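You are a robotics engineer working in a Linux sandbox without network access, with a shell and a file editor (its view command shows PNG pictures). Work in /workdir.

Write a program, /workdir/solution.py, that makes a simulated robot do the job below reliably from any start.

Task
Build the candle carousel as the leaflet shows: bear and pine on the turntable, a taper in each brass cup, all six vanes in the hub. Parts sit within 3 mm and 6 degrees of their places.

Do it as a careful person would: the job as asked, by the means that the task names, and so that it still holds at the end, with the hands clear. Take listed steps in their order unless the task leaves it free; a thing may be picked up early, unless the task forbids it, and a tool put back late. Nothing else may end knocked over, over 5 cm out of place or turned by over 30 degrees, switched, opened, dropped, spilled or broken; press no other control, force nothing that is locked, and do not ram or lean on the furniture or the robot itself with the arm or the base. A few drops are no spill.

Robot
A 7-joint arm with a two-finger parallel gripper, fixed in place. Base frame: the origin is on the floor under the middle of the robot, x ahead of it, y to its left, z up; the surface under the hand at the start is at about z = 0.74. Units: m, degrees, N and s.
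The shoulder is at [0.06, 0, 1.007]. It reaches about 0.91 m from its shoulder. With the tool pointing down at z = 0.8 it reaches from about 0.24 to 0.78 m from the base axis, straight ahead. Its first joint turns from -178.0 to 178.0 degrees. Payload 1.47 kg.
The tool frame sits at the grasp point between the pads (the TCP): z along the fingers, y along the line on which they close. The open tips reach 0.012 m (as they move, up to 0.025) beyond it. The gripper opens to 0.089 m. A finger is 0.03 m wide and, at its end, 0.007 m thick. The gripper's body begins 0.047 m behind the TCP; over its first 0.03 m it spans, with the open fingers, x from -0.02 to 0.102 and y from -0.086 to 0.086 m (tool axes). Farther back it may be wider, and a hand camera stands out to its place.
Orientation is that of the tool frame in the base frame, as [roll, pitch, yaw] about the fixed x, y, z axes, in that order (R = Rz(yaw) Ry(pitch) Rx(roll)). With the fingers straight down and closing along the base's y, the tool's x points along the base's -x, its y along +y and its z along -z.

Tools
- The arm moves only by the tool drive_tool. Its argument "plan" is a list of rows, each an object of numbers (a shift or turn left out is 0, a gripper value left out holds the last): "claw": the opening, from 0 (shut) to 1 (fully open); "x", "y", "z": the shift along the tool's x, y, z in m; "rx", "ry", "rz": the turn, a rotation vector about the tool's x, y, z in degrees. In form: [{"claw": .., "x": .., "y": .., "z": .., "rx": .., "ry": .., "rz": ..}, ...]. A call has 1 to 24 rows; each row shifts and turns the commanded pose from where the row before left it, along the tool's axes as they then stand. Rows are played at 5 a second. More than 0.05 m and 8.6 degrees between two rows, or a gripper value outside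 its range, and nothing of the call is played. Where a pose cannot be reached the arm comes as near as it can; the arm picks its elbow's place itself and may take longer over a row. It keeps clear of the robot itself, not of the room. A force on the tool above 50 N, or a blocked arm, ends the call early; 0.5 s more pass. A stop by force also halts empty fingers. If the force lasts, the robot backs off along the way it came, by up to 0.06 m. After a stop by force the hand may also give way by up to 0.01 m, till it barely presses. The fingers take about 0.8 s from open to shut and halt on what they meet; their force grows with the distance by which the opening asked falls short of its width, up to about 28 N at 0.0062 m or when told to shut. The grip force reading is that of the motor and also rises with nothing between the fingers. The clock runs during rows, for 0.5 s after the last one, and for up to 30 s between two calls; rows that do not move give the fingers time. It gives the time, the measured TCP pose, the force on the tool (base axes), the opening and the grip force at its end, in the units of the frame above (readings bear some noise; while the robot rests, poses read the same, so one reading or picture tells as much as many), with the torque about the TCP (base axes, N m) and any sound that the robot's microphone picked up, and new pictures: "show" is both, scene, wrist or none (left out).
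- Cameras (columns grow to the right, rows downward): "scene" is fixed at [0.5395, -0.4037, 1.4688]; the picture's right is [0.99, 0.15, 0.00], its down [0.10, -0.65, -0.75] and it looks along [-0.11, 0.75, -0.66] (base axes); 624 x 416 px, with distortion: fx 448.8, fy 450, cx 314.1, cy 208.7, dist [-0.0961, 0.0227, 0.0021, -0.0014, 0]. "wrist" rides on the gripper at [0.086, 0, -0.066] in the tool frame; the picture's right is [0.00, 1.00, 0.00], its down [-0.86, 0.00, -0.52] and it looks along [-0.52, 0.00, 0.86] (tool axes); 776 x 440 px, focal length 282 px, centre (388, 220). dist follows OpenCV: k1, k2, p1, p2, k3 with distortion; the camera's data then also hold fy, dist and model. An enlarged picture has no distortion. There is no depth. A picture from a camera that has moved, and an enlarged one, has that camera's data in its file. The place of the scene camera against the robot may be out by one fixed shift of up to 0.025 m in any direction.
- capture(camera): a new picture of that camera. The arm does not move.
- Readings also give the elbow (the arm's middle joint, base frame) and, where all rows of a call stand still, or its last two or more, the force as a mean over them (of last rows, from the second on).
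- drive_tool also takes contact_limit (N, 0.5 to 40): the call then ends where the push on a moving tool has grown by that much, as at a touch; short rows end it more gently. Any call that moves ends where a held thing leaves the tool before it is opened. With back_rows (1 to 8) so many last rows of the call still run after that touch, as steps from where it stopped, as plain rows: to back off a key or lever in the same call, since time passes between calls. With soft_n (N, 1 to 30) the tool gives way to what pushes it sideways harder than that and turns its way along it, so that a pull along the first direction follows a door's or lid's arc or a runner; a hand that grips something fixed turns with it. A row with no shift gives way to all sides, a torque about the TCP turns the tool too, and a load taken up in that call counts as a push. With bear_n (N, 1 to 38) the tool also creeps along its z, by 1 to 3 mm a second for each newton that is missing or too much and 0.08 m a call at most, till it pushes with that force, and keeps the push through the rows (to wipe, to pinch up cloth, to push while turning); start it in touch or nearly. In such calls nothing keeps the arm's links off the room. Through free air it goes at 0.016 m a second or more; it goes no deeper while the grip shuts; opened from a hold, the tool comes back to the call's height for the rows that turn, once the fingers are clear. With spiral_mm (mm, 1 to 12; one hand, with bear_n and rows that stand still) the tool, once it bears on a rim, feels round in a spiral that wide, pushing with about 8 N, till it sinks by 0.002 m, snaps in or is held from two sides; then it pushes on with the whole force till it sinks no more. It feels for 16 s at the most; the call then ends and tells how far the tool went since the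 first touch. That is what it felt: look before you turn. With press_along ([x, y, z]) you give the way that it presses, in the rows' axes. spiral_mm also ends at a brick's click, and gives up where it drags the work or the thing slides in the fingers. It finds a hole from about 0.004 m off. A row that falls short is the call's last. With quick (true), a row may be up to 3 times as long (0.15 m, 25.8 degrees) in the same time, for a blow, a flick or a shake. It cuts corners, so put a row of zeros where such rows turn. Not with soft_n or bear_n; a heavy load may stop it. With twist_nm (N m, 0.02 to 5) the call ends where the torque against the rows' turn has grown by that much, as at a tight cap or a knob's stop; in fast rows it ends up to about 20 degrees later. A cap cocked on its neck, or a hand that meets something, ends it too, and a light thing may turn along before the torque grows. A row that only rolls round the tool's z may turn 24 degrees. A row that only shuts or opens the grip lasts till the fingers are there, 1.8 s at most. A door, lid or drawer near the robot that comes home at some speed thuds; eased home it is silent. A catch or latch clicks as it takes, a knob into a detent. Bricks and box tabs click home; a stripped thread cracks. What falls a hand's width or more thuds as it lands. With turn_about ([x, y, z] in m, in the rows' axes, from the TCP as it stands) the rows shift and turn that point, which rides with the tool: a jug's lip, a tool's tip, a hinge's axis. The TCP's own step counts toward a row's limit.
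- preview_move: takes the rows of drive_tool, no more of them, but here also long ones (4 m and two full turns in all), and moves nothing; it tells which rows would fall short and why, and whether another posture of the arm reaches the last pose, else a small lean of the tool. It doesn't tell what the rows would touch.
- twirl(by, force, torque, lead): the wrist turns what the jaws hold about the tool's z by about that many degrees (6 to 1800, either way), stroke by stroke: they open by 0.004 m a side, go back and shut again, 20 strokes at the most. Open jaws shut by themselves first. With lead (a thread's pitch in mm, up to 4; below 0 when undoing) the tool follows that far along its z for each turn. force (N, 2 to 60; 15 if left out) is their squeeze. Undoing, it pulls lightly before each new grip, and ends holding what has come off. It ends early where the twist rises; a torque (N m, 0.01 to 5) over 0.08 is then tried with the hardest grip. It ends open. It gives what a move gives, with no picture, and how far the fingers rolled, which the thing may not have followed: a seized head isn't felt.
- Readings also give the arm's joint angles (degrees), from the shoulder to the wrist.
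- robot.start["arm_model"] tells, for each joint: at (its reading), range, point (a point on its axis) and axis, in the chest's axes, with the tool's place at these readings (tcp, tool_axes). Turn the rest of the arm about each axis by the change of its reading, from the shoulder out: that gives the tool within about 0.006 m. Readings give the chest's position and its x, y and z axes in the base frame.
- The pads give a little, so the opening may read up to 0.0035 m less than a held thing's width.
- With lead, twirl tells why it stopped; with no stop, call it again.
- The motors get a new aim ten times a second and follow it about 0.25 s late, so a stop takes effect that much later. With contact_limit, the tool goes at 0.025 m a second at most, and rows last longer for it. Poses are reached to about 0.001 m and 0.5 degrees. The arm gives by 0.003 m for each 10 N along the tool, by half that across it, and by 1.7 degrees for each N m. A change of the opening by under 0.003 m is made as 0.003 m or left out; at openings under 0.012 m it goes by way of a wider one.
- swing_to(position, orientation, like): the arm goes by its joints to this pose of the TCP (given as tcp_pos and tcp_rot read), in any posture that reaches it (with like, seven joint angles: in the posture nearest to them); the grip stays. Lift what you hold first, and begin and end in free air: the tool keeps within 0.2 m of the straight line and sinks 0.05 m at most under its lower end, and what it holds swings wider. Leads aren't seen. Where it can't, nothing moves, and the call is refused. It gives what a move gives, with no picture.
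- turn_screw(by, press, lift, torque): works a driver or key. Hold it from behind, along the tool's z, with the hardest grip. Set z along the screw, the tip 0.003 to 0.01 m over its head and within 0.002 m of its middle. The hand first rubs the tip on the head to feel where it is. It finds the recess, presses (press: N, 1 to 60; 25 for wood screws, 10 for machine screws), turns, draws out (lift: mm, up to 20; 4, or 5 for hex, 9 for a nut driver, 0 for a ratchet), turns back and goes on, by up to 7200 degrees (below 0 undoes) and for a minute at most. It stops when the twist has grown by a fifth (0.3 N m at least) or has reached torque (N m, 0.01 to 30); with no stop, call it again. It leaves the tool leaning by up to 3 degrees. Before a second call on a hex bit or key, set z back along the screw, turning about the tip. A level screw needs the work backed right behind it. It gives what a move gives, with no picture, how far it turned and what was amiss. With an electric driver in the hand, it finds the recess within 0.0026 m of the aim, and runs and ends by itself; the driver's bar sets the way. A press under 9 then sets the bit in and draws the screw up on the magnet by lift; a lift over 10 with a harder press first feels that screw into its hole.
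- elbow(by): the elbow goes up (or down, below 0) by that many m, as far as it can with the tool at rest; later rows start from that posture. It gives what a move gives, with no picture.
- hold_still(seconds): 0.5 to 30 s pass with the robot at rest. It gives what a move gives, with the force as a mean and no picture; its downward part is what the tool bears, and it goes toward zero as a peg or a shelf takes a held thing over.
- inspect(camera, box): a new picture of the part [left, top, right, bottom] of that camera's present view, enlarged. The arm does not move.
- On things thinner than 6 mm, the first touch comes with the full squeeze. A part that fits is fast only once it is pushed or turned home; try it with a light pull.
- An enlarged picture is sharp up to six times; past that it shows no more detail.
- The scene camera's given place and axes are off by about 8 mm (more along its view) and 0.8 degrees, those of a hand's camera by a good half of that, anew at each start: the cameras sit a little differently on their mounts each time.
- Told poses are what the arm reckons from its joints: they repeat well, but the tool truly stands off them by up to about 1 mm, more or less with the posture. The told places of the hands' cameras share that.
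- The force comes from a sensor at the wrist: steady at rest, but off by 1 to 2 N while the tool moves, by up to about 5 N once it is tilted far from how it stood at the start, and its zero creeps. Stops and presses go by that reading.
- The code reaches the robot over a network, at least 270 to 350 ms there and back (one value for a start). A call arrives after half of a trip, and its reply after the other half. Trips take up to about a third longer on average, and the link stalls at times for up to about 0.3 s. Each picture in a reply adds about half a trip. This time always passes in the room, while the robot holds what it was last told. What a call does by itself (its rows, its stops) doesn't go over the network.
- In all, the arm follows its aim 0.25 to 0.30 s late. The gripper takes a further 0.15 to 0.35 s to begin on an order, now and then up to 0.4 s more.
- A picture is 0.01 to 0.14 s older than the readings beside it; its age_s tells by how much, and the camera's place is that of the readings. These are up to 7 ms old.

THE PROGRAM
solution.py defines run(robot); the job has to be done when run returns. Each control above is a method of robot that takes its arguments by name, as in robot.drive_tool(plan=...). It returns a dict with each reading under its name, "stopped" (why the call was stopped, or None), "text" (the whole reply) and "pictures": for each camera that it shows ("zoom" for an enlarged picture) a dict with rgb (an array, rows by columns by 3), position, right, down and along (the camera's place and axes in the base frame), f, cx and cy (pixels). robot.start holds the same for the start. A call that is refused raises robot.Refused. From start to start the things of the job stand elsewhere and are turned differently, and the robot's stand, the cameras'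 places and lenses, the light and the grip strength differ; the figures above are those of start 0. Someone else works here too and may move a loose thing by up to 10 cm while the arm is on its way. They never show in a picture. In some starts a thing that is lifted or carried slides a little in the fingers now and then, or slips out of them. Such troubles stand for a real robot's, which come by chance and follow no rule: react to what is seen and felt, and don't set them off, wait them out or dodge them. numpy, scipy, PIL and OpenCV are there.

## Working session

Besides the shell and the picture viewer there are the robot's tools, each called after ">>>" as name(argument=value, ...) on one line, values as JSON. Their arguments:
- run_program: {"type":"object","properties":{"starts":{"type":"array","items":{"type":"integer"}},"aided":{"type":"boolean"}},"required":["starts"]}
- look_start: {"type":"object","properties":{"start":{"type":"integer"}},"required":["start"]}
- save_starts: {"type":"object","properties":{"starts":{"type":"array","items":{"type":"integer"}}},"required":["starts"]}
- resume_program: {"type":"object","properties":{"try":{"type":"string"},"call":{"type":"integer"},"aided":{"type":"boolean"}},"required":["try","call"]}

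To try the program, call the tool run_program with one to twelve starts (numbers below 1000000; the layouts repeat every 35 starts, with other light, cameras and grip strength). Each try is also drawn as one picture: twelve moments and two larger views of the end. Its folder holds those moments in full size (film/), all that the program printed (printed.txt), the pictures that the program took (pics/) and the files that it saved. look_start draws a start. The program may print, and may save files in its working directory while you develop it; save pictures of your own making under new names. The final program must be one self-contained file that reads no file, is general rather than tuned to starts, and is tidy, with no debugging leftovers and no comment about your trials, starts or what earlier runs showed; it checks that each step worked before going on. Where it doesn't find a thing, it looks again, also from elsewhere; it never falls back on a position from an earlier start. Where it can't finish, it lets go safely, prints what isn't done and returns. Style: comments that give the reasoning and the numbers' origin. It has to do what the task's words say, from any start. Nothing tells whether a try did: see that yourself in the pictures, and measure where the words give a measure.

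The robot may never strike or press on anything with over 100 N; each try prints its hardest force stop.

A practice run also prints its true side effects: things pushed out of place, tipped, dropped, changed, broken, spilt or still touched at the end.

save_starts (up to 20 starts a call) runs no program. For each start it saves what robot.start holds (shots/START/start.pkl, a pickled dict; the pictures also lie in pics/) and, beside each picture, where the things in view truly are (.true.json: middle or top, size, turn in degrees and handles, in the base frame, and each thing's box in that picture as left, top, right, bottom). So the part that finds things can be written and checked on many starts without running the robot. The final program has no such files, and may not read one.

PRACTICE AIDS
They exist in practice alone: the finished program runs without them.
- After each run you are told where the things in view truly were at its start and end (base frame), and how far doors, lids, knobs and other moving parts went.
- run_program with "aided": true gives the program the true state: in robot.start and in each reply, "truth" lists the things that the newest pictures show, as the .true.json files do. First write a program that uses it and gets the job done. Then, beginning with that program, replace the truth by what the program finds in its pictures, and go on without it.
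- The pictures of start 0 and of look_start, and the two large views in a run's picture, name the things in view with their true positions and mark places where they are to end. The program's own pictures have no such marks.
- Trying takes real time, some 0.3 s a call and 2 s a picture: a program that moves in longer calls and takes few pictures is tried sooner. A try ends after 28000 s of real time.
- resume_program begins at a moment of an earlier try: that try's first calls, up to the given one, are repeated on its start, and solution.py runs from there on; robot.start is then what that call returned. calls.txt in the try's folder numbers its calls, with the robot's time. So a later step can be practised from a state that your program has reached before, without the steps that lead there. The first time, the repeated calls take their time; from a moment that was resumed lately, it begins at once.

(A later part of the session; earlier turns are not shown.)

```bash
cd /workdir; head -300 src/70_planning.py
```

```text
# ---------------------------------------------------------------------------
# Grasps, and room for the hand
# ---------------------------------------------------------------------------

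GAP = 4 * MM        # between an open pad and the part: the looks are good to about 1 mm
STANDOFF = 45 * MM  # how far the hand stands back from a grasp, along its fingers
# Added to the hand's boxes when planning; the fingers are measured closely, the body roughly.
PADDING = MM * np.array([0, 0.5, 1.5, 2, 2, 2, 5, 6, 6, 6, 10])[:, None, None] * [[-1], [1]]

# tool is the tool's pose in the part's frame, and hold the same once the pads have shut; a grasp
# that is not firm only serves to move a part to where it can be taken better.
Grasp = collections.namedtuple("Grasp", "tool hold width cost firm")
DOWNWARD = rot("x", 180)


def padded_boxes(opening):
    boxes = hand_boxes(opening)
    return np.where(boxes == 0, 0, boxes + PADDING)


def pinches(centre, frames, width, pitches, depths, sides=(0,), cost=0.0, firm=True):
    """Grasps that close along each frame's y on a point of the part (mm).

    The fingers come along the frame's z, pitched about y. depths tell how far their tips go
    past the point, the best first, and sides how far it lies off the middle of the pads.
    """
    for frame, pitch, depth, side in itertools.product(frames, pitches, depths, sides):
        tool = (shift(*np.array(centre) * MM) @ frame @ rot("y", pitch)
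                @ shift(side * MM, 0, depth * MM - fingertip(width * MM)))
        yield Grasp(tool, tool, width * MM, cost + 0.08 * (depths[0] - depth) + 0.04 * abs(side), firm)


def both_ways(frame=DOWNWARD):
    return [frame, frame @ rot("z", 180)]


def fan(*angles):
    return sorted({sign * angle for angle in angles for sign in (1, -1)}, key=abs)


def vane_grasps():
    rolls = fan(0, 8, 16, 24, 32, 44, 56, 66, 80, 90, 100, 120, 135, 150, 165) + [180]
    # With the peg towards the camera, it and its socket are seen as it goes in.
    for frame, cost in zip(both_ways(), (2.5, 0.0)):
        for roll, x in itertools.product(rolls, (20, 24, 14)):
            # The pads turn the shank flat from 10 degrees off; beyond, it jams on its corners.
            width = np.abs(rot("x", roll)[1, 1:3]) @ (7.8, 12)
            askew = np.sqrt(abs(wrap(roll, 90)) / 4) + 1.5 * (abs(roll) > 45) + abs(20 - x) / 30
            for grasp in pinches((x, 0, 6), [rot("x", roll) @ frame], width, fan(0, 8, 16, 28, 42),
                                 (3.5, 2, 0.5), cost=cost + askew, firm=abs(roll) < 10):
                yield grasp._replace(hold=rolled(-roll * grasp.firm) @ grasp.tool)
    yield from pinches((0, 0, -7.5), both_ways(rot("z", 90)), 8, fan(0, 20, 40, 60), (5, 2),
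                       (0, 7, -7), cost=3, firm=False)


def squared(tool, opening):
    """The hold on a vane's shank once the pads have shut. The opening tells whether they have turned
    it flat on its sides (7.8 mm) or on its top and bottom (11.7 mm)."""
    roll = wrap(np.degrees(np.arctan2(tool[2, 1], tool[1, 1])), 180)
    if opening < 8.5 * MM:
        return rolled(-roll) @ tool
    return rolled(np.copysign(90, roll) - roll) @ tool if opening < 12.2 * MM and abs(roll) > 50 else tool


def upright_grasps(kind):
    around, sides = [spin @ DOWNWARD for spin in spins(20, 360)], (0, 7, -7)
    if kind is TURNTABLE:
        yield from pinches((0, 0, 143), around, 10, fan(0, 15, 30, 45), (6.5, 3), sides)
        yield from pinches((0, 0, 95), around, 18, fan(50, 65, 80), (10,), cost=1)
    elif kind in (BEAR, PINE):
        yield from pinches((-2, 0, 33) if kind is BEAR else (0, 0, 34), both_ways(), 8,
                           fan(0, 15, 30, 40, 50, 60), (10, 5), sides)
        # Far out the fingers have to lean outward, whichever way the figure faces.
        yield from (grasp._replace(cost=grasp.cost + 6) for grasp in fallen_grasps(kind))
    elif kind is TAPER:
        yield from pinches((0, 0, 60), around, 18, fan(0, 15, 30, 45, 60), (10, 5))
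    else:
        yield from pinches((0, 0, 10), around, 56.4, fan(0, 15, 30, 45, 55, 65), (7, 3), sides)


def fallen_grasps(kind):
    """Grasps about whose closing line a fallen part can be turned up again; a figure is taken by
    its widest points. So near the table, tilted pads can only use a corner."""
    around = [spin @ DOWNWARD for spin in spins(15, 360)]
    edgewise = both_ways(rot("z", 90) @ DOWNWARD)
    centre, frames, width = {TURNTABLE: ((0, 0, 80), around, 18), TAPER: ((0, 0, 60), around, 18),
                             BEAR: ((3.7, 0, 29), edgewise, 45.6), PINE: ((0, 0, 18.5), edgewise, 38),
                             HUB: ((0, 0, 9), around, 56.4)}[kind]
    pitches = fan(*range(30, 181 if kind is HUB else 106, 15))
    yield from pinches(centre, frames, width, pitches, (6, 2), (0, 10, -10), firm=kind is TAPER)
    if kind in (BEAR, PINE):
        # Lying crosswise far out, it can only be fetched nearer, by the rim of its foot.
        rim = [frame for roll in fan(90) for frame in both_ways(rot("x", roll))]
        yield from pinches((0, 0, 5), rim, 10, fan(0, 15, 30, 45), (-6, -8), (0, 8, -8), 4, firm=False)


def opened(grasp):
    return grasp.width + 2 * GAP


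def hover_over(tool):
    """Where the hand waits for a last look: back along its fingers, and above the part."""
    return shift(z=0.02) @ tool @ shift(z=-STANDOFF)


def raised(rise, outward):
    """A shift up a part's way: straight for the 30 mm near its seat, and from there 25 mm outward,
    which keeps the hand off the turntable's shaft and collar."""
    return shift(*(rise * UP + outward * np.clip((rise - 0.03) / 2, 0, 0.025)))


@functools.lru_cache(None)
def grasps_of(kind, fallen=False):
    """The grasps in which the hand meets the part with its pads alone."""
    def blindness(grasp):
        """From 0 to 1 as the camera sees less than a fifth of the part's lowest 12 mm."""
        foot = some(kind.shape.cloud[kind.shape.cloud[:, 2] < kind.nose[2] + 12 * MM], 80)
        bodies = [(kind.shape, np.eye(4)), (hand_shape(round(grasp.width / MM)), grasp.tool)]
        return max(0, 1 - 5 * (~hidden(foot, (grasp.tool @ MOUNT)[:3, 3], bodies)).mean())

    def fits(grasp):
        points = apply(inv(grasp.tool), kind.shape.cloud)
        points = points[points[:, 2] < 0.03]
        return (box_clearance(hand_boxes(grasp.width + 2.4 * MM), points).min() > 0.6 * MM
                and box_clearance(padded_boxes(opened(grasp))[2:], points).min() > 2 * MM)
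    grasps = vane_grasps() if kind is VANE else fallen_grasps(kind) if fallen else upright_grasps(kind)
    return [grasp._replace(cost=grasp.cost + (4 * blindness(grasp) if grasp.firm else 0))
            for grasp in grasps if fits(grasp)]


def tightness(room):
    """The cost of having so little room; under 1 mm is too little."""
    return 6 * max(0, 1 - room / (6 * MM)) ** 2 if room >= MM else np.inf


def over_table(grasps, T):
    """For a part at T: the grasps that leave the hand room above the table, and what that costs."""
    lows = [apply(T @ grasp.tool, box_corners(padded_boxes(opened(grasp))))[..., 2].min() for grasp in grasps]
    return [(grasp, tightness(low - TABLE)) for grasp, low in zip(grasps, lows) if low - TABLE >= MM]


def landings(kind, grasp):
    """The best ways to set a part so held on a level surface: (cost, side, pose over the origin).

    Its usual side is best. To keep the hand off the surface, the part may be let go leaning
    so far that it still falls onto that side, or from up to 12 mm."""
    hand, ways = apply(grasp.tool, box_corners(padded_boxes(opened(grasp))).reshape(-1, 3)), []
    for (side, rest), angle in itertools.product(enumerate(kind.rests), range(0, kind.slack + 1, 9)):
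        T = pose(turn(unit(np.cross((rest @ grasp.tool)[:3, 2], -UP)) * np.radians(angle))) @ rest
        lowest, upward = (apply(T, kind.shape.corners)[:, 2].min(), (T @ grasp.tool)[2, 2])
        drop = max(0, lowest - apply(T, hand)[:, 2].min() + 3 * MM)
        if drop < 12 * MM:
            ways.append((12 * side + angle / 15 + drop / (3 * MM) + 2 * (1 + upward), side,
                         shift(*-apply(T, kind.shape.centre)[:2], drop - lowest) @ T))
    return sorted(ways, key=lambda way: way[0])[:2]


class Space:
    """The room that the table and the things on it leave; never told as more than 40 mm.
    `swept` is the same less all that the hub's vanes may spin through."""

    def __init__(self, scene, *but, disc=()):
        clouds = [thing.cloud for thing in scene.things if thing not in but]
        self.cloud = np.vstack([*clouds, *disc, scene.strangers, [(0, 0, 0)]])
        self.tree = cKDTree(self.cloud)
        self.swept = Space(scene, *but, disc=scene.disc()) if not disc and scene.disc() else self

    def for_hand(self, tool, opening):
        boxes, room = padded_boxes(opening), 0.04
        points = (self.cloud - tool[:3, 3]) @ tool[:3, :3]
        points = points[(points[:, 2] < 0.07) & (np.abs(points[:, 1]) < 0.13)
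                        & (np.abs(points[:, 0] - 0.03) < 0.13)]
        # A thinned cloud narrows the search down to the points that can be the nearest.
        for stride, slack in ((16, 0.012), (1, 0)):
            if len(points):
                distance = box_clearance(boxes, points[::stride])
                room = min(room, distance.min())
                points = points[np.repeat(distance < room + slack + 0.02, stride)[:len(points)]]
        return min(room, apply(tool, box_corners(boxes))[..., 2].min() - TABLE)

    def for_points(self, points, radius=0.0):
        distance = self.tree.query(points, distance_upper_bound=radius + 0.04)[0].min()
        return min(distance - radius, points[:, 2].min() - radius - TABLE, 0.04)

    def for_grasp(self, tool, grasp, rise, outward):
        """The least room as the open hand comes or goes along its fingers, and as the shut one
        comes from above or goes up."""
        moves = [(tool @ shift(z=-back), opened(grasp)) for back in (0, 0.012, 0.027, STANDOFF)]
        moves += [(hover_over(tool), opened(grasp))]
        moves += [(raised(up, outward) @ tool, grasp.width) for up in np.arange(0, rise + 0.01, 0.018)]
        room = 1.0
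        for T, opening in moves:
            room = min(room, self.for_hand(T, opening))
            if room < MM:
                break
        return room

    def roofs(self, tool, grasp):
        """Whether anything may come to bar the straight way up from a grasp."""
        return any(self.swept.for_hand(shift(z=up) @ hover_over(tool), grasp.width) < 5 * MM
                   for up in (0, 0.06, 0.12))


# ---------------------------------------------------------------------------
# Choosing grasps, view points and ways
# ---------------------------------------------------------------------------

def posture_cost(joints, room):
    """Low for postures well within the joints' ranges, with elbow and forearm upright."""
    cost = 3 * np.clip(1 - room / 20, 0, 1) ** 2 + 0.3 * (joints[:, 2] ** 2 + joints[:, 4] ** 2)
    return np.where(room < 3, np.inf, cost)


def cheapest(costs, extra, patience):
    """The index for which costs + extra(index) is least, or None, and that sum. extra is never
    below 0 and takes long to work out, so the search ends once little is left to gain."""
    choice, least = None, np.inf
    for count, index in enumerate(np.argsort(costs)[:patience]):
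        if costs[index] + count / 200 >= least:
            break
        total = costs[index] + extra(index)
        if total < least:
            choice, least = index, total
    return choice, least


def lift_height(part):
    """Enough to draw a part out of whatever holds it, and to clear the low things around."""
    return 0.04 + part.kind.entry * (not part.standing)


# Where a part is to go: its pose, how far above that the way down has to be free, what the
# choice costs and, unless it is the bare table: the (parent, seat), the part's spin in the seat,
# and the direction away from the shaft.
Goal = collections.namedtuple("Goal", "pose rise cost home spin outward", defaults=(None, None, 0))
Plan = collections.namedtuple("Plan", "cost grasp goal")
NO_PLAN = Plan(np.inf, None, None)
# The cost of putting a part down and taking it anew; a plain, roomy plan costs 1 or 2.
DETOUR = 8
# How far (m) the farthest point of hand or load moves for a radian of each joint.
SWEEP = np.array([0.75, 0.75, 0.5, 0.55, 0.3, 0.35, 0.15])


class Planner:
    def __init__(self, arm, scene):
        self.arm, self.chain, self.scene = arm, arm.chain, scene
        self.shunned = []  # tool poses at which something went wrong

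    @contextlib.contextmanager
    def attempt(self, tool):
        """If what is done at this tool pose meets a setback, later plans prefer other poses."""
        try:
            yield
        except Setback:
            self.shunned.append(tool)
            raise

    def bearing(self, point):
        """Azimuth and distance of a point from the shoulder."""
        x, y = point[:2] - self.chain.shoulder[:2]
        return np.degrees(np.arctan2(y, x)), np.hypot(x, y)

    def postures(self, tools):
        """Joints and costs for tool poses; fingers that point up or into the table are out."""
        joints, costs = np.zeros((len(tools), 7)), np.full(len(tools), np.inf)
        worth = (tools[:, 2, 2] < -0.1) & (tools[:, 2, 3] > TABLE - 0.02)
        if worth.any():
            joints[worth], room = self.chain.inverse(tools[worth])
            costs[worth] = posture_cost(joints[worth], room) + 0.5 * (1 + tools[worth, 2, 2])
        for T in self.shunned:
            # Within 30 mm and 25 degrees; a turn's matrix has the trace 1 + 2 cos(angle).
            costs += 3 * ((np.linalg.norm(tools[:, :3, 3] - T[:3, 3], axis=1) < 0.03)
                          & ((tools[:, :3, :3] * T[:3, :3]).sum((1, 2)) > 2.81))
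        return joints, costs

    def station_cost(self, space, tool, joints, grasp, rise, outward=0):
        """The cost of tight room around a grasp, and of the reach to the ends of its ways."""
        room = space.for_grasp(tool, grasp, rise, outward)
        if room < MM or space.for_points(self.chain.link_spheres(joints[None])[0], 0.06) < 0.01:
            return np.inf
        ends = [hover_over(tool)] + [raised(min(rise, up), outward) @ tool for up in (0.07, 0.11, 0.15)]
        costs = posture_cost(*self.chain.inverse(ends, joints))
        # Higher than 70 mm, the arm can go by its joints if it must.
        return tightness(room) + 0.5 * max(*costs[:2], min(costs.max(), 8)) + 10 * space.roofs(tool, grasp)

    def transfer(self, part, choices, most=None, held=False):
        """The best of these (grasp, goals) to take the part with, and its best goal; only the `most`
        that promise best are tried. For a part that is held, only the goal's side counts."""
        space, grasps = Space(self.scene, part), [grasp for grasp, _ in choices]
        costs, held = np.array([grasp.cost for grasp in grasps]), held or part is self.arm.load
        if grasps and not held:
            taking, cost = self.postures(part.pose @ np.array([grasp.tool for grasp in grasps]))
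            costs = costs + cost

        @functools.lru_cache(None)
        def take_cost(k):
            return 0 if held else self.station_cost(space, part.pose @ grasps[k].tool, taking[k],
                                                    grasps[k], lift_height(part))
```

```bash
cd /workdir; tail -n +301 src/70_planning.py
```

```text
        promise = costs + [min((goal.cost for goal in goals), default=np.inf) for _, goals in choices]
        tried = (k for k in np.argsort(promise) if promise[k] < np.inf and not (most and take_cost(k) == np.inf))
        pairs = [(k, goal) for k in itertools.islice(tried, most) for goal in choices[k][1]]
        if not pairs:
            return NO_PLAN
        puts = np.array([goal.pose @ (grasps[k].hold if goal.home else grasps[k].tool) for k, goal in pairs])
        putting, cost = self.postures(puts)

        def extra(index):
            k, goal = pairs[index]
            if take_cost(k) == np.inf:
                return np.inf
            return take_cost(k) + self.station_cost(space, puts[index], putting[index], grasps[k],
                                                    goal.rise, goal.outward)

        index, cost = cheapest(cost + [costs[k] + goal.cost for k, goal in pairs], extra, 6000)
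        return NO_PLAN if index is None else Plan(cost, grasps[pairs[index][0]], pairs[index][1])

    def plan(self, part, to_seat=True):
        """Straight to a seat if that goes well, else to a place where the part is easier to take."""
        if part is self.arm.load:
            grasps = [Grasp(inv(part.local), inv(part.local), self.arm.opening, 0, part.firm)]
        else:
            grasps = [grasp for grasp, _ in over_table(grasps_of(part.kind, lean(part.pose) > 45), part.pose)]
            if part.kind is VANE and self.scene.host(part):
                # Pads that turn the shank flat would wedge the peg in its hole.
                grasps = [grasp for grasp in grasps if abs(grasp.tool[2, 1]) < 0.05]
        seats = self.seat_goals(part.kind) if to_seat else []
        direct = self.transfer(part, [(grasp, seats) for grasp in grasps if grasp.firm])
        if direct.cost < DETOUR:
            return direct
        spots = functools.lru_cache(None)(lambda side: self.table_spots(part, side))
        relay = self.transfer(part, [(grasp, self.table_goals(part, grasp, spots)) for grasp in grasps], 80)
        return direct if direct.cost < relay.cost + DETOUR else relay._replace(cost=relay.cost + DETOUR)

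    def seat_goals(self, kind):
        """The places that the next part of this kind may take, in each turn that it may have."""
        homes, base = self.scene.open_seats(kind), self.scene.one(BASE)
        if kind is VANE:
            # As in the leaflet: every other socket first, so that the hub stays in balance.
            threes = [[home for home in homes if any(home[1] is seat for seat in SOCKETS[k::2])]
                      for k in (0, 1)]
            homes = next((three for three in threes if 0 < len(three) < 3), homes)
        top = max(thing.corners[:, 2].max() for thing in self.scene.family(base))
        step, goals = 30 if kind in (TURNTABLE, TAPER) else kind.period, []
        for (parent, seat), spin in itertools.product(homes, spins(step, 360)):
            askew = wrap(heading(spin), 180) * (kind is TURNTABLE)
            if kind in PLAY:
                # With its rings to the arm's left and right, the turntable offers both alike; turned
                # so, the hub has no socket straight away from the arm, where the wrist's range ends.
                spin = rot("z", self.bearing(base.centre)[0] + 90 - heading(parent.pose)) @ spin
            T = parent.pose @ seat @ spin
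            rise = max(top - apply(T, kind.nose)[2], kind.entry) + 0.025
            outward = unit((T - parent.pose)[:3, 3] * (1, 1, 0)) * (kind in (BEAR, PINE, TAPER))
            goals.append(Goal(T, rise, (askew / 40) ** 2, (parent, seat), spin, outward))
        return goals

    def free_spots(self, part, count=4):
        """Places well within the table, at an easy reach and far from other things."""
        cloud = Space(self.scene, part).swept.cloud
        x, y = np.meshgrid(*2 * [np.arange(-0.7, 0.7, 0.02)])
        reach, places = np.hypot(x, y).ravel(), np.c_[x.ravel(), y.ravel()] + self.chain.shoulder[:2]
        free = np.minimum(cKDTree(cloud[:, :2]).query(places)[0], -beyond(self.scene.outline, places))
        free -= np.linalg.norm((part.kind.shape.corners - part.kind.shape.centre)[:, :2], axis=1).max()
        worth = np.minimum(free, 0.07) - 2 * (reach - 0.45) ** 2
        worth[(free < 0.02) | (reach < 0.3) | (reach > 0.68)] = -np.inf
        spots = []
        while len(spots) < count and worth.max() > -np.inf:
            spots.append((places[worth.argmax()], 20 * (0.07 - worth.max())))
            worth[np.linalg.norm(places - spots[-1][0], axis=1) < 0.08] = -np.inf
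        return spots

    def table_spots(self, part, side):
        """(frame, cost) on the bare table. Best are those that leave a part on this side turned so
        that the arm can take it on from there: to its seat, or else to a better side."""
        kind, rest = part.kind, part.kind.rests[side]
        grasps = [grasp._replace(cost=grasp.cost + cost)
                  for grasp, cost in over_table(grasps_of(kind, side > 0), shift(z=TABLE) @ rest)]
        if side:
            onward = min(grasps, key=lambda grasp: grasp.cost + (landings(kind, grasp) or [(99,)])[0][0])
        else:
            seats = self.seat_goals(kind)
            onward = self.transfer(part, [(grasp, seats) for grasp in grasps if grasp.firm], held=True).grasp
        spots = [(shift(*place, TABLE) @ spin, cost) for place, cost in self.free_spots(part)
                 for spin in spins(30, 360)]
        onward, space = onward or grasps[0], Space(self.scene, part)
        tools = np.reshape([frame @ rest @ onward.tool for frame, _ in spots], (-1, 4, 4))
        later = [min(cost + self.station_cost(space, tool, joints, onward, 0.05), 10)
                 for tool, joints, cost in zip(tools, *self.postures(tools))]
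        # To put it back as it lies would gain nothing.
        return [(frame, cost + min(more - min(later), 8) + 8 * alike(kind, frame @ rest, part.pose, 0.03, 20))
                for (frame, cost), more in zip(spots, later)]

    def table_goals(self, part, grasp, spots):
        ways = landings(part.kind, grasp)
        if part is self.arm.load:
            # As a last resort it is put down as it hangs, with the fingers just clear of the table.
            hand = apply(self.arm.pose, box_corners(padded_boxes(opened(grasp))))
            lowest = min(hand[..., 2].min() - 3 * MM, part.corners[:, 2].min())
            ways.append((40, 0, shift(*-part.centre[:2], -lowest) @ part.pose))
        return [Goal(frame @ T, 0.05, cost + spot_cost) for cost, side, T in ways for frame, spot_cost in spots(side)]

    def view_point(self, points, things, distance, earlier, turned=False):
        """A tool pose from which the camera sees the points (of these things) from
        a new side or, with turned, with the hand turned anew."""
        centre, tools, sights = (points.min(0) + points.max(0)) / 2, [], []
        rays = unit(np.array([(0, 0, 1), (0, -0.4, 1), (0.45, -0.2, 1), (-0.45, -0.2, 1)]))
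        for yaw, tilt, ray, back in itertools.product(range(-150, 151, 30), (-10, 10, 30, 50), rays,
                                                      (distance, distance + 0.08)):
            T = pointing_down(self.bearing(centre)[0] + yaw, tilt)
            sights.append((T @ MOUNT)[:3, :3] @ ray)
            tools.append(shift(*(centre - back * sights[-1] - (T @ MOUNT)[:3, 3])) @ T)
        tools, sights = np.array(tools), np.array(sights)
        joints, costs = self.postures(tools)
        costs += 0.3 * np.abs(joints - self.arm.joints).max(1) + 2.5 * (1 + sights[:, 2])
        costs[1::2] += 1
        for view in earlier:
            apart = np.arccos(np.clip(sights @ unit(centre - view.camera[:3, 3]), -1, 1))
            costs += 3 * np.clip(1 - apart / np.radians(40), 0, 1)
            costs += 4 * turned * np.clip(tools[:, :3, 0] @ view.tool[:3, 0], 0, 1)
        space, bodies, load = Space(self.scene).swept, self.scene.bodies(*things), self.arm.load
        probes, hand = some(points, 30), hand_shape(round(self.arm.opening / MM))

        def extra(index):
            tool = tools[index]
            if self.room_at(space, joints[index:index + 1])[0] < 0.035:
                return np.inf
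            own = [(hand, tool)] + ([(load.kind.shape, tool @ load.local)] if load else [])
            return 4 * hidden(probes, (tool @ MOUNT)[:3, 3], bodies + own).mean()

        index, _ = cheapest(costs, extra, 300)
        if index is None:
            raise Setback("there is no place to look from")
        return tools[index]

    def room_at(self, space, joints):
        """The room for hand, forearm and load in each posture."""
        rooms, load = [], self.arm.load
        for tool, links in zip(self.chain.forward(joints)[0], self.chain.link_spheres(joints)):
            rooms.append(min(space.for_hand(tool, self.arm.opening), space.for_points(links, 0.06)))
            if load:
                points = apply(tool @ load.local, some(load.kind.shape.cloud, 300))
                rooms[-1] = min(rooms[-1], space.for_points(points))
        return np.array(rooms)

    def above(self, joints, height, aside=(0, 0)):
        """A posture with the tool shifted aside and raised to that height, if it is lower: nearly so
        where the reach allows that, else by leaning the whole arm back at the shoulder."""
        tool = shift(*aside) @ self.chain.forward(joints[None])[0][0]
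        if height < tool[2, 3] + 0.01:
            return []
        outward = unit((tool[:3, 3] - self.chain.shoulder) * (1, 1, 0))
        found, room = self.chain.inverse([shift(*(out * outward + (height - tool[2, 3]) * UP)) @ tool
                                          for out in (0, -0.03, 0.03, -0.06, 0.06)], joints)
        leaning = np.tile(joints, (60, 1))
        leaning[:, 1] = np.linspace(joints[1], self.chain.limits[1, 0], 60)
        leaning = leaning[self.chain.forward(leaning)[0][:, 2, 3] > height]
        return [*found[room > 1], *leaning][:1]

    def safe_height(self, start, end):
        """The tool's height for passing over all that someone might have pushed into its way."""
        track, load = self.chain.forward(np.linspace(start, end, 12))[0], self.arm.load
        own = box_corners(hand_boxes(self.arm.opening)).reshape(-1, 3)
        own = np.r_[own, apply(load.local, load.kind.shape.corners)] if load else own
        # Within 0.2 m of the track: 0.1 for the push and 0.1 for the hand.
        near = cKDTree(track[:, :2, 3])
        tops = [thing.corners[:, 2].max() for thing in self.scene.things
                if thing.kind is not LEAFLET and near.query(thing.corners[:, :2])[0].min() < 0.2]
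        return max(tops, default=TABLE) - (track[:, 2, :3] @ own.T).min() + 0.025

    def squeeze(self, way, space):
        """From 0 where a way keeps the room wanted, 30 mm and less near its ends, to 1 where it
        keeps only half of that."""
        steps = np.vstack([way[0]] + [np.linspace(a, b, 2 + int((np.abs(b - a) * SWEEP).max() / 0.02))[1:]
                                      for a, b in zip(way, way[1:])])
        track, rooms = self.chain.forward(steps)[0][:, :3, 3], self.room_at(space, steps)
        away, ends = np.linalg.norm(track[:, None] - track[[0, -1]], axis=2), rooms[[0, -1]]
        wanted = np.minimum((ends - 0.3 * np.abs(ends) + 0.1 * away).min(1), 0.03)
        return max(0, ((wanted - rooms) / (np.maximum(wanted / 2, 0) + MM)).max())

    def roomiest(self, ways, space):
        """The first of these ways that has its room, else the least squeezed, else None. If that
        can be, it also keeps clear of wherever the hub's vanes may spin."""
        best, least = None, np.inf
        for way in ways:
            squeeze = self.squeeze(way, space)
            if squeeze < 1 and space.swept is not space:
                squeeze = (squeeze + min(self.squeeze(way, space.swept), 1)) / 2
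            if squeeze < min(least, 1):
                best, least = way, squeeze
            if least < 0.05:
                break
        return best

    def ways_up(self, joints, height):
        """Ways from a posture to that height: straight up, or first aside from under the carousel."""
        tool, edges = self.chain.forward(joints[None])[0][0], self.scene.outline
        # A part that slips bounces by about half of its fall, so it rises to 0.15 m within the table.
        too_near = np.clip(edges @ (*tool[:2, 3], 1) + 0.15, 0, 0.12) if self.arm.load else np.zeros(4)
        if too_near.any():
            yield [joints, *self.above(joints, height, -too_near @ edges[:, :2])]
        yield [joints, *self.above(joints, height)]
        for base in self.scene.all(BASE):
            away = unit((tool[:3, 3] - base.centre) * (1, 1, 0))
            steps, room = self.chain.inverse([shift(*apply(rot("z", angle), length * away)) @ tool
                                              for length in (0.05, 0.1, 0.15) for angle in fan(0, 55)], joints)
            yield from ([joints, step, *self.above(step, height)] for step in steps[room > 1])

    def route(self, joints):
        """Postures to swing through: the lowest way up, over and down that is safe. Low, since a part
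        that slips falls least."""
        space = Space(self.scene)

        def over(height):
            up, down = (self.roomiest(self.ways_up(end, height), space) or [end]
                        for end in (self.arm.joints, joints))
            return up + down[::-1]

        heights = self.safe_height(self.arm.joints, joints) + np.array([0, 0.05, 0.1, 0.16, 0.24, -0.06, -0.12])
        way = self.roomiest(map(over, heights), space)
        if way is None:
            raise Setback("there is no free way for the arm")
        return [q for a, b in zip(way, way[1:]) for q in self.chain.swings(a, b)]

    def reach(self, tools, station=None):
        """Postures for tool poses and their room; near a station, in the posture planned for it."""
        return self.chain.inverse(tools, None if station is None else self.chain.inverse(station)[0])

    def travel(self, goal, station=None):
        (joints,), (room,) = self.reach(goal, station)
        if room < 0:
            raise Setback("the place is out of reach")
        for q in self.route(joints)[:-1]:
            self.arm.swing(self.chain.forward(q[None])[0][0], q)
        self.arm.swing(goal, joints)
```

```bash
cd /workdir; cat src/80_lookout.py
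```

```text
# ---------------------------------------------------------------------------
# Looking about with the hand camera
# ---------------------------------------------------------------------------

# The survey goes out and back, high enough to pass over the leaflet. For each sweep: the
# camera's distance from the shoulder, the tilt of the fingers, and the azimuths.
SURVEY_HEIGHT = 1.19
SWEEPS = ((0.57, 15, (100, 60, 25, -10, -50)), (0.72, 35, (-35, 0, 30, 60, 95)))
# Spreads of a held part's pose about the fingertips: level, across the pads and down. The pads centre
# it, its weight may draw it down or turn it a little, and only a knock shifts it far.
IN_HAND, KNOCKED = (1, 0.3, 2, 3, 4, 1), (6, 1, 6, 5, 15, 5)


class Lookout:
    def __init__(self, robot, planner):
        self.robot, self.planner, self.arm, self.scene = robot, planner, planner.arm, planner.scene
        self.lens, self.surveys, self.gauge_views = Lens(), 0, []
        self.first = View(robot.start["pictures"]["wrist"], self.arm.opening, self.lens)
        self.expected_hold = None

    def picture(self, points=None):
        """A picture of the whole view, or enlarged about the points (sharp up to six times)."""
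        size = self.first.size
        low, high = 0 * size, size
        if points is not None:
            pixels = self.first.project(apply(self.first.tool @ inv(self.arm.pose), points))[0]
            low, high = np.clip([pixels.min(0), pixels.max(0)], 0, size)
        half = size / 2 * np.clip(1.2 * ((high - low) / size).max(), 1 / 6, 1)
        middle = np.clip((low + high) / 2, half, size - half)
        box = np.r_[middle - half, middle + half].round().astype(int).tolist()
        reply = self.robot.inspect(camera="wrist", box=box)
        view = View(reply["pictures"]["zoom"], self.arm.opening, self.lens)
        self.arm.correct(view.tool)
        if self.arm.load:
            view.own.append(self.arm.load.body)
        return view

    def close_ups(self, things, count, distance, earlier=(), watch=False, turned=False):
        """Add pictures of the things from new sides; with watch, a whole view goes with each."""
        views, points = list(earlier), np.vstack([thing.cloud for thing in things])
        for _ in range(count):
            self.planner.travel(self.planner.view_point(points, things, distance, views, turned))
            if watch:
                views.append(self.picture())
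                self.watch(views[-1])
            views.append(self.picture(points))
        return views

    def watch(self, view):
        """Make sure that nothing in a whole view has been moved. An alarm that a survey has since
        shown to be false is not raised again."""
        for thing in self.scene.things:
            if (thing.parent is None and not self.scene.in_doubt(thing.kind, thing.pose)
                    and self.scene.left_its_place(thing, view)
                    and (thing.kind is LEAFLET or self.scene.refit(thing, [view]).support < FOUND)):
                self.scene.doubted.append((thing.kind, thing.pose))
                raise Setback(f"a {thing.kind.name} is no longer where it was")

    def overview(self):
        """Pictures of the whole table, each time from other places, and the carousel in them."""
        views, space = [], Space(self.scene).swept
        for reach, tilt, azimuths in SWEEPS:
            for azimuth in np.add(azimuths, (0, -12, 8)[self.surveys % 3]):
                tool = pointing_down(0, tilt)
                tool = (shift(*self.planner.chain.shoulder[:2], SURVEY_HEIGHT) @ rot("z", azimuth)
                        @ shift(*((reach, 0, 0) - (tool @ MOUNT)[:3, 3])) @ tool)
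                joints, room = self.planner.chain.inverse(tool)
                if room[0] > 1 and self.planner.room_at(space, joints)[0] > 0.035:
                    self.planner.travel(tool)
                    views.append(self.picture())
        self.surveys += 1
        if not views:
            raise Setback("there is no place to look from")
        if not self.gauge_views:
            self.lens.learn_hue(views)
            self.scene.outline = whole_table(views).table_outline()
        if not self.scene.find_base(whole_table(views)):
            raise Setback("the base is not to be seen")
        if self.gauge_views:
            self.audit()
        else:
            self.calibrate(views)
        return views

    def calibrate(self, distant):
        """Find the camera's true seat from the base, which is large and of known size."""
        base = self.scene.one(BASE)
        if not self.scene.all(LEAFLET):
            self.scene.search(LEAFLET, whole_table(distant), USUAL)
        # What else stands on the table is not known yet, so the hand keeps above the turntable's top.
        around = np.mgrid[-0.3:0.3:0.02, -0.3:0.3:0.02].reshape(2, -1).T
        self.scene.strangers = level(base.centre[:2] + around, TABLE + 0.13)
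        near = self.close_ups([base], 4, 0.28, turned=True)
        for _ in range(2):
            base.put(calibrate(self.lens, BASE.shape, base.pose, near + distant))
            found = best_fit(BASE, base.pose, near, [])
            base.put(found.pose)
        if found.support < 0.5:
            self.lens.correction = np.eye(4)
            self.scene.things.remove(base)
            raise Setback("the pictures of the base do not agree")
        self.gauge_views = near

    def calibrate_near(self):
        """From afar, a shift of the camera looks like a turn; close looks tell them apart."""
        base = self.scene.one(BASE)
        near = self.close_ups([base], 3, 0.13, turned=True)
        poses = [base.pose, fit(BASE.shape, base.pose, near, others=self.scene.bodies(base)).pose]
        # The earlier pictures only count if the base has not been moved since.
        views = near + self.gauge_views * bool(gap(*poses)[0] < 1.5 * MM)
        base.put(calibrate(self.lens, BASE.shape, poses[1], views, self.scene.bodies(base), NEARBY))

    def survey(self):
        """Find everything anew; what does not show from above is searched for from close by."""
        scene, first, top = self.scene, not self.gauge_views, whole_table(self.overview())
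        scene.take_stock(top)
        scene.find_strangers(top)
        if first:
            self.calibrate_near()
        for points, things in scene.hiding_places():
            if not scene.missing():
                break
            views = []
            for _ in range(3):
                self.planner.travel(self.planner.view_point(points, things, 0.28, views))
                views.append(self.picture(np.vstack([points + step for step in level(circle(0.05, 4), 0)])))
            scene.search_all(TopView(views, points.mean(0), 0.2), (USUAL, ON_WOOD, FALLEN))
            scene.find_strangers(top)

    def study(self, thing):
        """Measure a thing and its neighbours from close by; gives the pictures."""
        scene, views = self.scene, self.close_ups([thing], 2, 0.19, watch=not thing.parent)
        if thing.parent:
            scene.refit(thing.parent, views)
        found = scene.refit(thing, views)
        if found.support < SURE:
            views = self.close_ups([thing], 1, 0.19, views)
            found = scene.refit(thing, views)
        if thing.parent:
            if scene.in_its_seat(thing, found, views, 0.45):
                return views
            scene.loosen(thing)
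        if found.support < SURE:
            found = scene.reconsider(thing, found, TopView(views, thing.centre, 0.13))
        if found.support < FOUND:
            scene.doubted.append((thing.kind, thing.pose))
            raise Setback(f"the {thing.kind.name} is not where it was")
        if thing.kind is VANE:
            thing.put(right_way_up(found, views, scene.bodies(thing)).pose)
        for other in scene.things:
            if (other is not thing and not other.parent and other.kind is not LEAFLET
                    and np.linalg.norm(other.centre - thing.centre) < other.kind.shape.radius + 0.08):
                scene.refit(other, views)
        scene.adopt()
        return views

    def confirm(self, thing, views):
        """Refit the thing. The newest picture must bear it out; earlier ones only add depth."""
        self.scene.refit(thing, views)
        newest = fit(thing.kind.shape, thing.pose, views[-1:], UNMOVED, NEARBY[2:], self.scene.bodies(thing))
        if thing.kind in PLAY and thing.parent and newest.seen < GLIMPSE:
            # The hand hides it; it stands as it did if the base and all that rides on it do.
            return (self.confirm(self.scene.one(BASE), views)
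                    and all(self.scene.looks_right(rider, views) > 0.4 for rider in self.scene.children(thing)))
        if newest.support < FOUND and len(views) > 1:
            del views[:-1]
            newest = self.scene.refit(thing, views)
        return newest.support > FOUND

    def check_hold(self, view):
        """Measure how the part sits in the fingers."""
        part, tool, others = self.arm.load, self.arm.pose, self.scene.bodies()
        shape, expected = part.kind.shape, tool @ self.expected_hold
        tips = tool @ shift(z=fingertip(self.arm.opening) - 5 * MM)
        plumb = tips @ rot("y", np.degrees(np.arctan2(-tool[2, 0], -tool[2, 2])))
        del view.own[1:]
        # A vane's shank may have stayed on its corners, or have come flat since.
        fits = [fit(shape, expected @ rolled(roll), [view], IN_HAND, FROM_AFAR[1:], others, plumb)
                for roll in (fan(0, 8) if part.kind is VANE else [0])]
        found = max(fits, key=lambda other: merit(other) + 0.04 * (other is fits[0]))
        if found.seen < 0.08:
            found = Fit(expected, 1.0, 0.0)  # too little shows to know better
        # A slide down is mostly along the line of sight, where a fit needs a start near the truth.
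        slid = fit(shape, shift(z=-4 * MM) @ expected, [view], IN_HAND, FROM_AFAR[1:], others, plumb)
        if merit(slid) > found.support + 0.1:
            found, self.expected_hold = slid, inv(tool) @ slid.pose
        if found.support < FOUND:
            knocked = max((fit(shape, tips @ rot("y", pivoted) @ inv(tips) @ expected, [view], KNOCKED,
                               FROM_AFAR, others, plumb) for pivoted in fan(0, 12, 24)), key=merit)
            # With more freedom a fit always gains a little, so it has to gain clearly.
            if knocked.support > found.support + 0.2:
                found, self.expected_hold = knocked, inv(tool) @ knocked.pose
        if found.support < FOUND / 2:
            self.arm.wait()
            raise Setback(f"the {part.kind.name} does not sit in the fingers as it should")
        part.put(found.pose)
        view.own.append(part.body)

    def came_along(self, thing, view, motion):
        """Whether the picture shows the thing moved by the hand's motion rather than left behind."""
        left, moved = (merit(fit(thing.kind.shape, T, [view], IN_SEAT, FROM_AFAR[1:]))
                       for T in (thing.pose, motion @ thing.pose))
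        return moved > max(left + 0.15, FOUND)

    def find_carousel(self, carrier):
        """Find the carousel again from above it, with a part in the hand. If the hand hides the carrier
        of that part's seat, it is measured from the side."""
        base, view = self.scene.one(BASE), self.picture()
        self.check_hold(view)
        if self.scene.refit(base, [view]).support < 0.5:
            self.scene.find_base(TopView([view], base.centre, 0.25))
            if self.scene.refit(base, [view]).support < 0.5:
                self.overview()
                return
        seen = {thing: self.scene.refit(thing, [view]).seen
                for thing in self.scene.family(base) if thing.kind in PLAY}
        if seen.get(carrier, 1) < GLIMPSE:
            views = self.close_ups([carrier], 2, 0.2)
            for thing in (base, *seen):
                self.scene.refit(thing, views)

    def audit(self):
        """Look at the carousel from three sides; a part that is not in its seat is loose again."""
        base, *parts = self.scene.family(self.scene.one(BASE))
        views = self.close_ups([base, *parts], 3, 0.33)
        if self.scene.refit(base, views).support < FOUND:
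            raise Setback("the base is not where it was")
        for part in parts:
            if part.parent and not self.scene.in_its_seat(part, self.scene.refit(part, views), views, 0.7):
                self.study(part)


def whole_table(views):
    """A top view of all that the arm can reach in front of it and to its sides."""
    return TopView(views, (0.4, 0.1), 0.95)
```

```bash
cd /workdir; cat src/90_builder.py
```

```text
# ---------------------------------------------------------------------------
# Building
# ---------------------------------------------------------------------------

# The force reading is off by 1 to 2 N on the move, so a touch counts from twice that.
TOUCH = 4
# Where to try (mm, along and across the camera's line of sight) if a part lands on its seat's
# rim: the tightest fit, a figure's, has 1.3 mm of play, and a picture tells least along its sight.
TRIES = ((0, 0), (0, 0), (1.3, 0), (-1.3, 0), (0, 1.3), (0, -1.3), (2.6, 0), (-2.6, 0))
# Thirteen parts, some taken twice, and room for mishaps; so many rounds in vain end the work.
ROUNDS, PATIENCE = 60, 12


class Builder:
    def __init__(self, robot):
        self.arm, self.scene = Arm(robot), Scene()
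        self.planner = Planner(self.arm, self.scene)
        self.lookout = Lookout(robot, self.planner)

    def build(self):
        """Work through the leaflet; after any setback, look at everything anew."""
        known, idle = False, 0
        for _ in range(ROUNDS):
            idle += 1
            if idle > PATIENCE:
                return
            try:
                if self.arm.load:
                    self.deliver(to_seat=False)
                if not known:
                    self.rise()
                    self.lookout.survey()
                    known = True
                if self.scene.undone():
                    idle *= not self.advance(self.scene.undone()[0])
                    continue
                self.lookout.audit()
                if not self.scene.undone():
                    return
            except Setback as setback:
                print(f"Setback: {setback}.")
                known = False

    def rise(self):
        """Lift the empty hand to the survey's height, in the upright posture that plans count on."""
        arm, chain = self.arm, self.arm.chain
        if not self.scene.things:
            arm.move(shift(z=max(0, 1.1 - arm.aim[2, 3])) @ arm.aim)
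        azimuth = self.planner.bearing(arm.pose[:3, 3])[0]
        tool = (shift(*chain.shoulder[:2], 1.1) @ rot("z", azimuth) @ shift(0.45)
                @ pointing_down(np.clip(-np.degrees(arm.joints[6]), -120, 120)))
        if self.scene.things:
            self.planner.travel(tool)
        else:
            arm.swing(tool, chain.inverse(tool)[0][0])
        # Nearly shut, the fingers hide the least of the picture.
        arm.grip(0.02)

    def advance(self, kind):
        """Move one part for this step. Tells whether it is now built in."""
        part = self.choose(kind)
        views = self.lookout.study(part)
        if not part.parent:
            plan = self.planner.plan(part, to_seat=part.kind is kind)
            if plan.grasp is None:
                raise Setback(f"there is no way to take the {part.kind.name}")
            tool = part.pose @ plan.grasp.tool
            with self.planner.attempt(tool):
                self.take(part, plan.grasp, views)
                self.deliver(to_seat=part.kind is kind)
            if plan.goal.home and not part.parent:
                self.planner.shunned.append(tool)
        return part.parent is not None

    def choose(self, kind):
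        """The part of this kind that is easiest to take, or else another that is in its way."""
        parts = self.scene.loose(kind)
        if not parts:
            raise Setback(f"no loose {kind.name} is to be seen")
        free = [part for part in parts if not self.scene.lying_on(part)]
        plans, space = [self.planner.plan(part) for part in free], Space(self.scene, *free)
        # What the hub's vanes will come to hang over goes first.
        costs = [plan.cost - 100 * bool(plan.grasp and space.roofs(part.pose @ plan.grasp.tool, plan.grasp))
                 for part, plan in zip(free, plans)]
        if min(costs, default=np.inf) < np.inf:
            return free[np.argmin(costs)]
        others = [other for step in STEPS for other in self.scene.loose(step) if other is not parts[0]]
        tree = cKDTree(parts[0].cloud)
        near = [other for other in others if tree.query(other.cloud)[0].min() < 0.04]
        return next(iter(self.scene.lying_on(parts[0]) + near + parts))

    def take(self, part, grasp, views):
        arm, name, planned = self.arm, part.kind.name, part.pose @ grasp.tool
        arm.grip(opened(grasp))
        self.planner.travel(hover_over(planned), planned)
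        views.append(self.lookout.picture(part.corners))
        if not self.lookout.confirm(part, views) or gap(planned, part.pose @ grasp.tool)[0] > 6 * MM:
            raise Setback(f"the {name} is not where it was")
        tool = part.pose @ grasp.tool
        arm.move(tool @ shift(z=-STANDOFF))
        arm.move(tool, 5 * MM, contact_limit=1.5 * TOUCH)
        miss = (inv(arm.pose) @ tool)[:3, 3]
        if np.linalg.norm(miss) > 2.5 * MM:
            self.draw_back(tool)
            raise Setback(f"something was in the way to the {name}")
        arm.grip(0)
        if not 0.55 * grasp.width < arm.opening < grasp.width + 2.5 * MM:
            arm.grip(max(opened(grasp), arm.opening + GAP))
            self.draw_back(tool)
            raise Setback(f"the fingers did not shut on the {name}")
        by_shank = part.kind is VANE and abs(grasp.tool[0, 1]) < 0.5
        hold = shift(miss[0], 0, miss[2]) @ inv(squared(grasp.tool, arm.opening) if by_shank else grasp.tool)
        self.lift(part, hold)
        # A vane only stays put in the fingers within about 11 degrees of flat on its shank.
        part.firm = abs(part.local[1, 1]) > 0.98 if part.kind is VANE else grasp.firm

    def lift(self, part, hold):
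        """Lift a part that has just been gripped, and see that it alone has come up."""
        arm, host, rise = self.arm, self.scene.host(part), shift(z=lift_height(part))
        gripped = eased = arm.aim
        if host and part.kind is VANE:
            # Its blade's weight cocks the peg by 5 degrees; set upright, it slides out freely.
            peg = part.pose @ shift(z=-6 * MM)
            eased = peg @ rot("y", -4) @ inv(peg) @ gripped
        self.scene.things.remove(part)
        part.parent, part.local, part.firm = arm, hold, False
        arm.load, self.lookout.expected_hold = part, hold
        if not arm.follow([eased, *between(eased, rise @ eased, 5 * MM)], contact_limit=2.5 * TOUCH):
            view = self.lookout.picture(part.corners)
            self.lookout.check_hold(view)
            if not (host and self.lookout.came_along(host, view, rise @ eased @ inv(gripped))):
                return
        arm.move(gripped, 3 * MM, contact_limit=TOUCH)
        self.let_go()
        raise Setback(f"the {part.kind.name} is caught on something")

    def draw_back(self, tool):
        """Back along the fingers and then up, as far as the arm reaches."""
        poses = np.array([*between(self.arm.aim, tool @ shift(z=-STANDOFF), 8 * MM), hover_over(tool)])
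        self.arm.follow(poses[self.arm.chain.inverse(poses, self.arm.joints)[1] > -90])

    def let_go(self, parent=None, seat=None):
        part, self.arm.load = self.arm.load, None
        part.attach(parent, seat)
        self.scene.things.append(part)
        self.arm.grip(self.arm.opening + 2 * GAP)
        self.draw_back(self.arm.aim)

    def deliver(self, to_seat):
        """Bring the held part to a seat, planning anew whenever that has moved; else put it down."""
        part = self.arm.load
        for count in range(6):
            goal = self.planner.plan(part, to_seat and count < 5).goal
            if goal is None:
                raise Setback(f"there is no place for the {part.kind.name}")
            tool = goal.pose @ inv(part.local)
            with self.planner.attempt(tool):
                if goal.home is None:
                    return self.put_down(tool, goal.rise)
                if self.approach(goal):
                    return self.insert(goal)
            if nearly(tool, self.over(goal, 0)):
                self.planner.shunned.append(tool)

    def put_down(self, tool, rise):
        part = self.arm.load
        self.planner.travel(shift(z=rise) @ tool, tool)
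        self.arm.move(shift(z=-MM) @ tool, 2.5 * MM, contact_limit=TOUCH)
        self.let_go()
        # It now falls onto the side that is nearest to how it was held, keeping its heading.
        rest = max(part.kind.rests, key=lambda T: T[2, :3] @ part.pose[2, :3])
        rest = rot("z", heading(part.pose @ inv(rest))) @ rest
        part.put(shift(*(part.centre - apply(rest, part.kind.shape.centre))[:2], TABLE) @ rest)

    def place_of(self, goal):
        """The goal's pose as its parent now stands."""
        return goal.home[0].pose @ goal.home[1] @ goal.spin

    def over(self, goal, rise):
        """The tool pose that holds the part so high over its seat."""
        place = self.place_of(goal)
        along_seat = min(rise, self.arm.load.kind.entry)
        return (raised(rise, goal.outward) @ shift(z=-along_seat) @ place @ shift(z=along_seat)
                @ inv(self.arm.load.local))

    def aim_at(self, goal, views):
        """Look at the part and its seat together. Tells whether both are still as planned."""
        part, parent = self.arm.load, goal.home[0]
        around = np.linalg.norm(parent.cloud - goal.pose[:3, 3], axis=1) < part.kind.shape.radius + 0.045
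        views.append(self.lookout.picture(np.r_[part.corners, parent.cloud[around]]))
        before = self.over(goal, 0)
        self.lookout.check_hold(views[-1])
        return self.lookout.confirm(parent, views) and nearly(before, self.over(goal, 0))

    def approach(self, goal):
        """Come down over the seat in stages, with a look at each: someone may move the carousel.
        Tells whether the part now hangs just over its seat."""
        arm, low, planned = self.arm, self.arm.load.kind.entry + 0.01, self.over(goal, 0)
        rises = np.linspace(goal.rise, low, 2 + int((goal.rise - low) / 0.07))
        rises = rises[self.planner.reach([self.over(goal, rise) for rise in rises], planned)[1] > 1]
        if not len(rises):
            return False
        high, views = self.over(goal, rises[0]), []
        self.planner.travel(high, planned)
        self.lookout.find_carousel(goal.home[0])
        if not nearly(planned, self.over(goal, 0)):
            return False
        if not nearly(high, arm.pose):
            self.planner.travel(high, planned)
        for rise in rises:
            blocked = rise < rises[0] and arm.move(self.over(goal, rise), 5 * MM, contact_limit=TOUCH)
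            if blocked or not self.aim_at(goal, views):
                arm.move(high, 0.02)
                self.lookout.find_carousel(goal.home[0])
                return False
        return True

    def insert(self, goal):
        """Lower the part into its seat by touch, let go, and see that it sits there."""
        arm, part, (parent, seat) = self.arm, self.arm.load, goal.home
        entry, sight = part.kind.entry, rot("z", heading(arm.pose))
        for along, across in TRIES:
            aside = shift(*apply(sight, (along * MM, across * MM, 0)))
            arm.settle(aside @ self.over(goal, entry + 3 * MM))
            # Rows of 1.5 mm go at 7.5 mm/s; a stop comes 0.25 s late, which adds about 6 N.
            down = (self.over(goal, -2 * MM) - self.over(goal, entry + 3 * MM))[:3, 3]
            arm.move(shift(*down) @ arm.aim, 1.5 * MM, contact_limit=TOUCH)
            # On the rim, the part would stand as high as its entry: 5.7 mm for a figure, more for others.
            if (inv(self.place_of(goal)) @ part.pose)[2, 3] < max(2.8 * MM, entry / 3):
                break
            arm.move(self.over(goal, entry + 0.01), 4 * MM)
            if not self.aim_at(goal, []):
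                arm.move(shift(z=0.02) @ arm.aim, 0.01)
                raise Setback(f"the seat of the {part.kind.name} has moved")
        else:
            raise Setback(f"the {part.kind.name} does not go into its seat")
        part.put(self.place_of(goal))
        self.let_go(parent, seat)
        views = [self.lookout.picture(np.r_[part.corners, apply(part.pose, level(circle(0.045, 8), 0))])]
        self.scene.refit(parent, views)
        if self.scene.refit(part, views).support < 0.55 or not part.sits_in(parent, seat):
            self.lookout.study(part)

    def finish(self):
        """Leave the hand empty and clear of everything, and tell what is not done."""
        for step in (self.lower_load, self.rise):
            try:
                step()
            except Setback as setback:
                print(f"Setback: {setback}.")
        undone = [kind.name for kind in self.scene.undone()]
        print(f"Not built in: {', '.join(undone)}." if undone else "The carousel is built.")

    def lower_load(self):
        """Put a part that is still held on the table, or at least lower it onto what is below."""
        try:
            if self.arm.load:
                self.deliver(to_seat=False)
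        finally:
            if self.arm.load:
                drop = self.arm.load.corners[:, 2].min() - TABLE
                self.arm.move(shift(z=-drop) @ self.arm.aim, 3 * MM, contact_limit=TOUCH)
                self.let_go()


def nearly(A, B):
    """Whether a tool pose is so near to another that the room planned for it still holds."""
    return bool(np.all(np.less(gap(A, B), (8 * MM, 8))))


def run(robot):
    builder = Builder(robot)
    builder.build()
    builder.finish()
```

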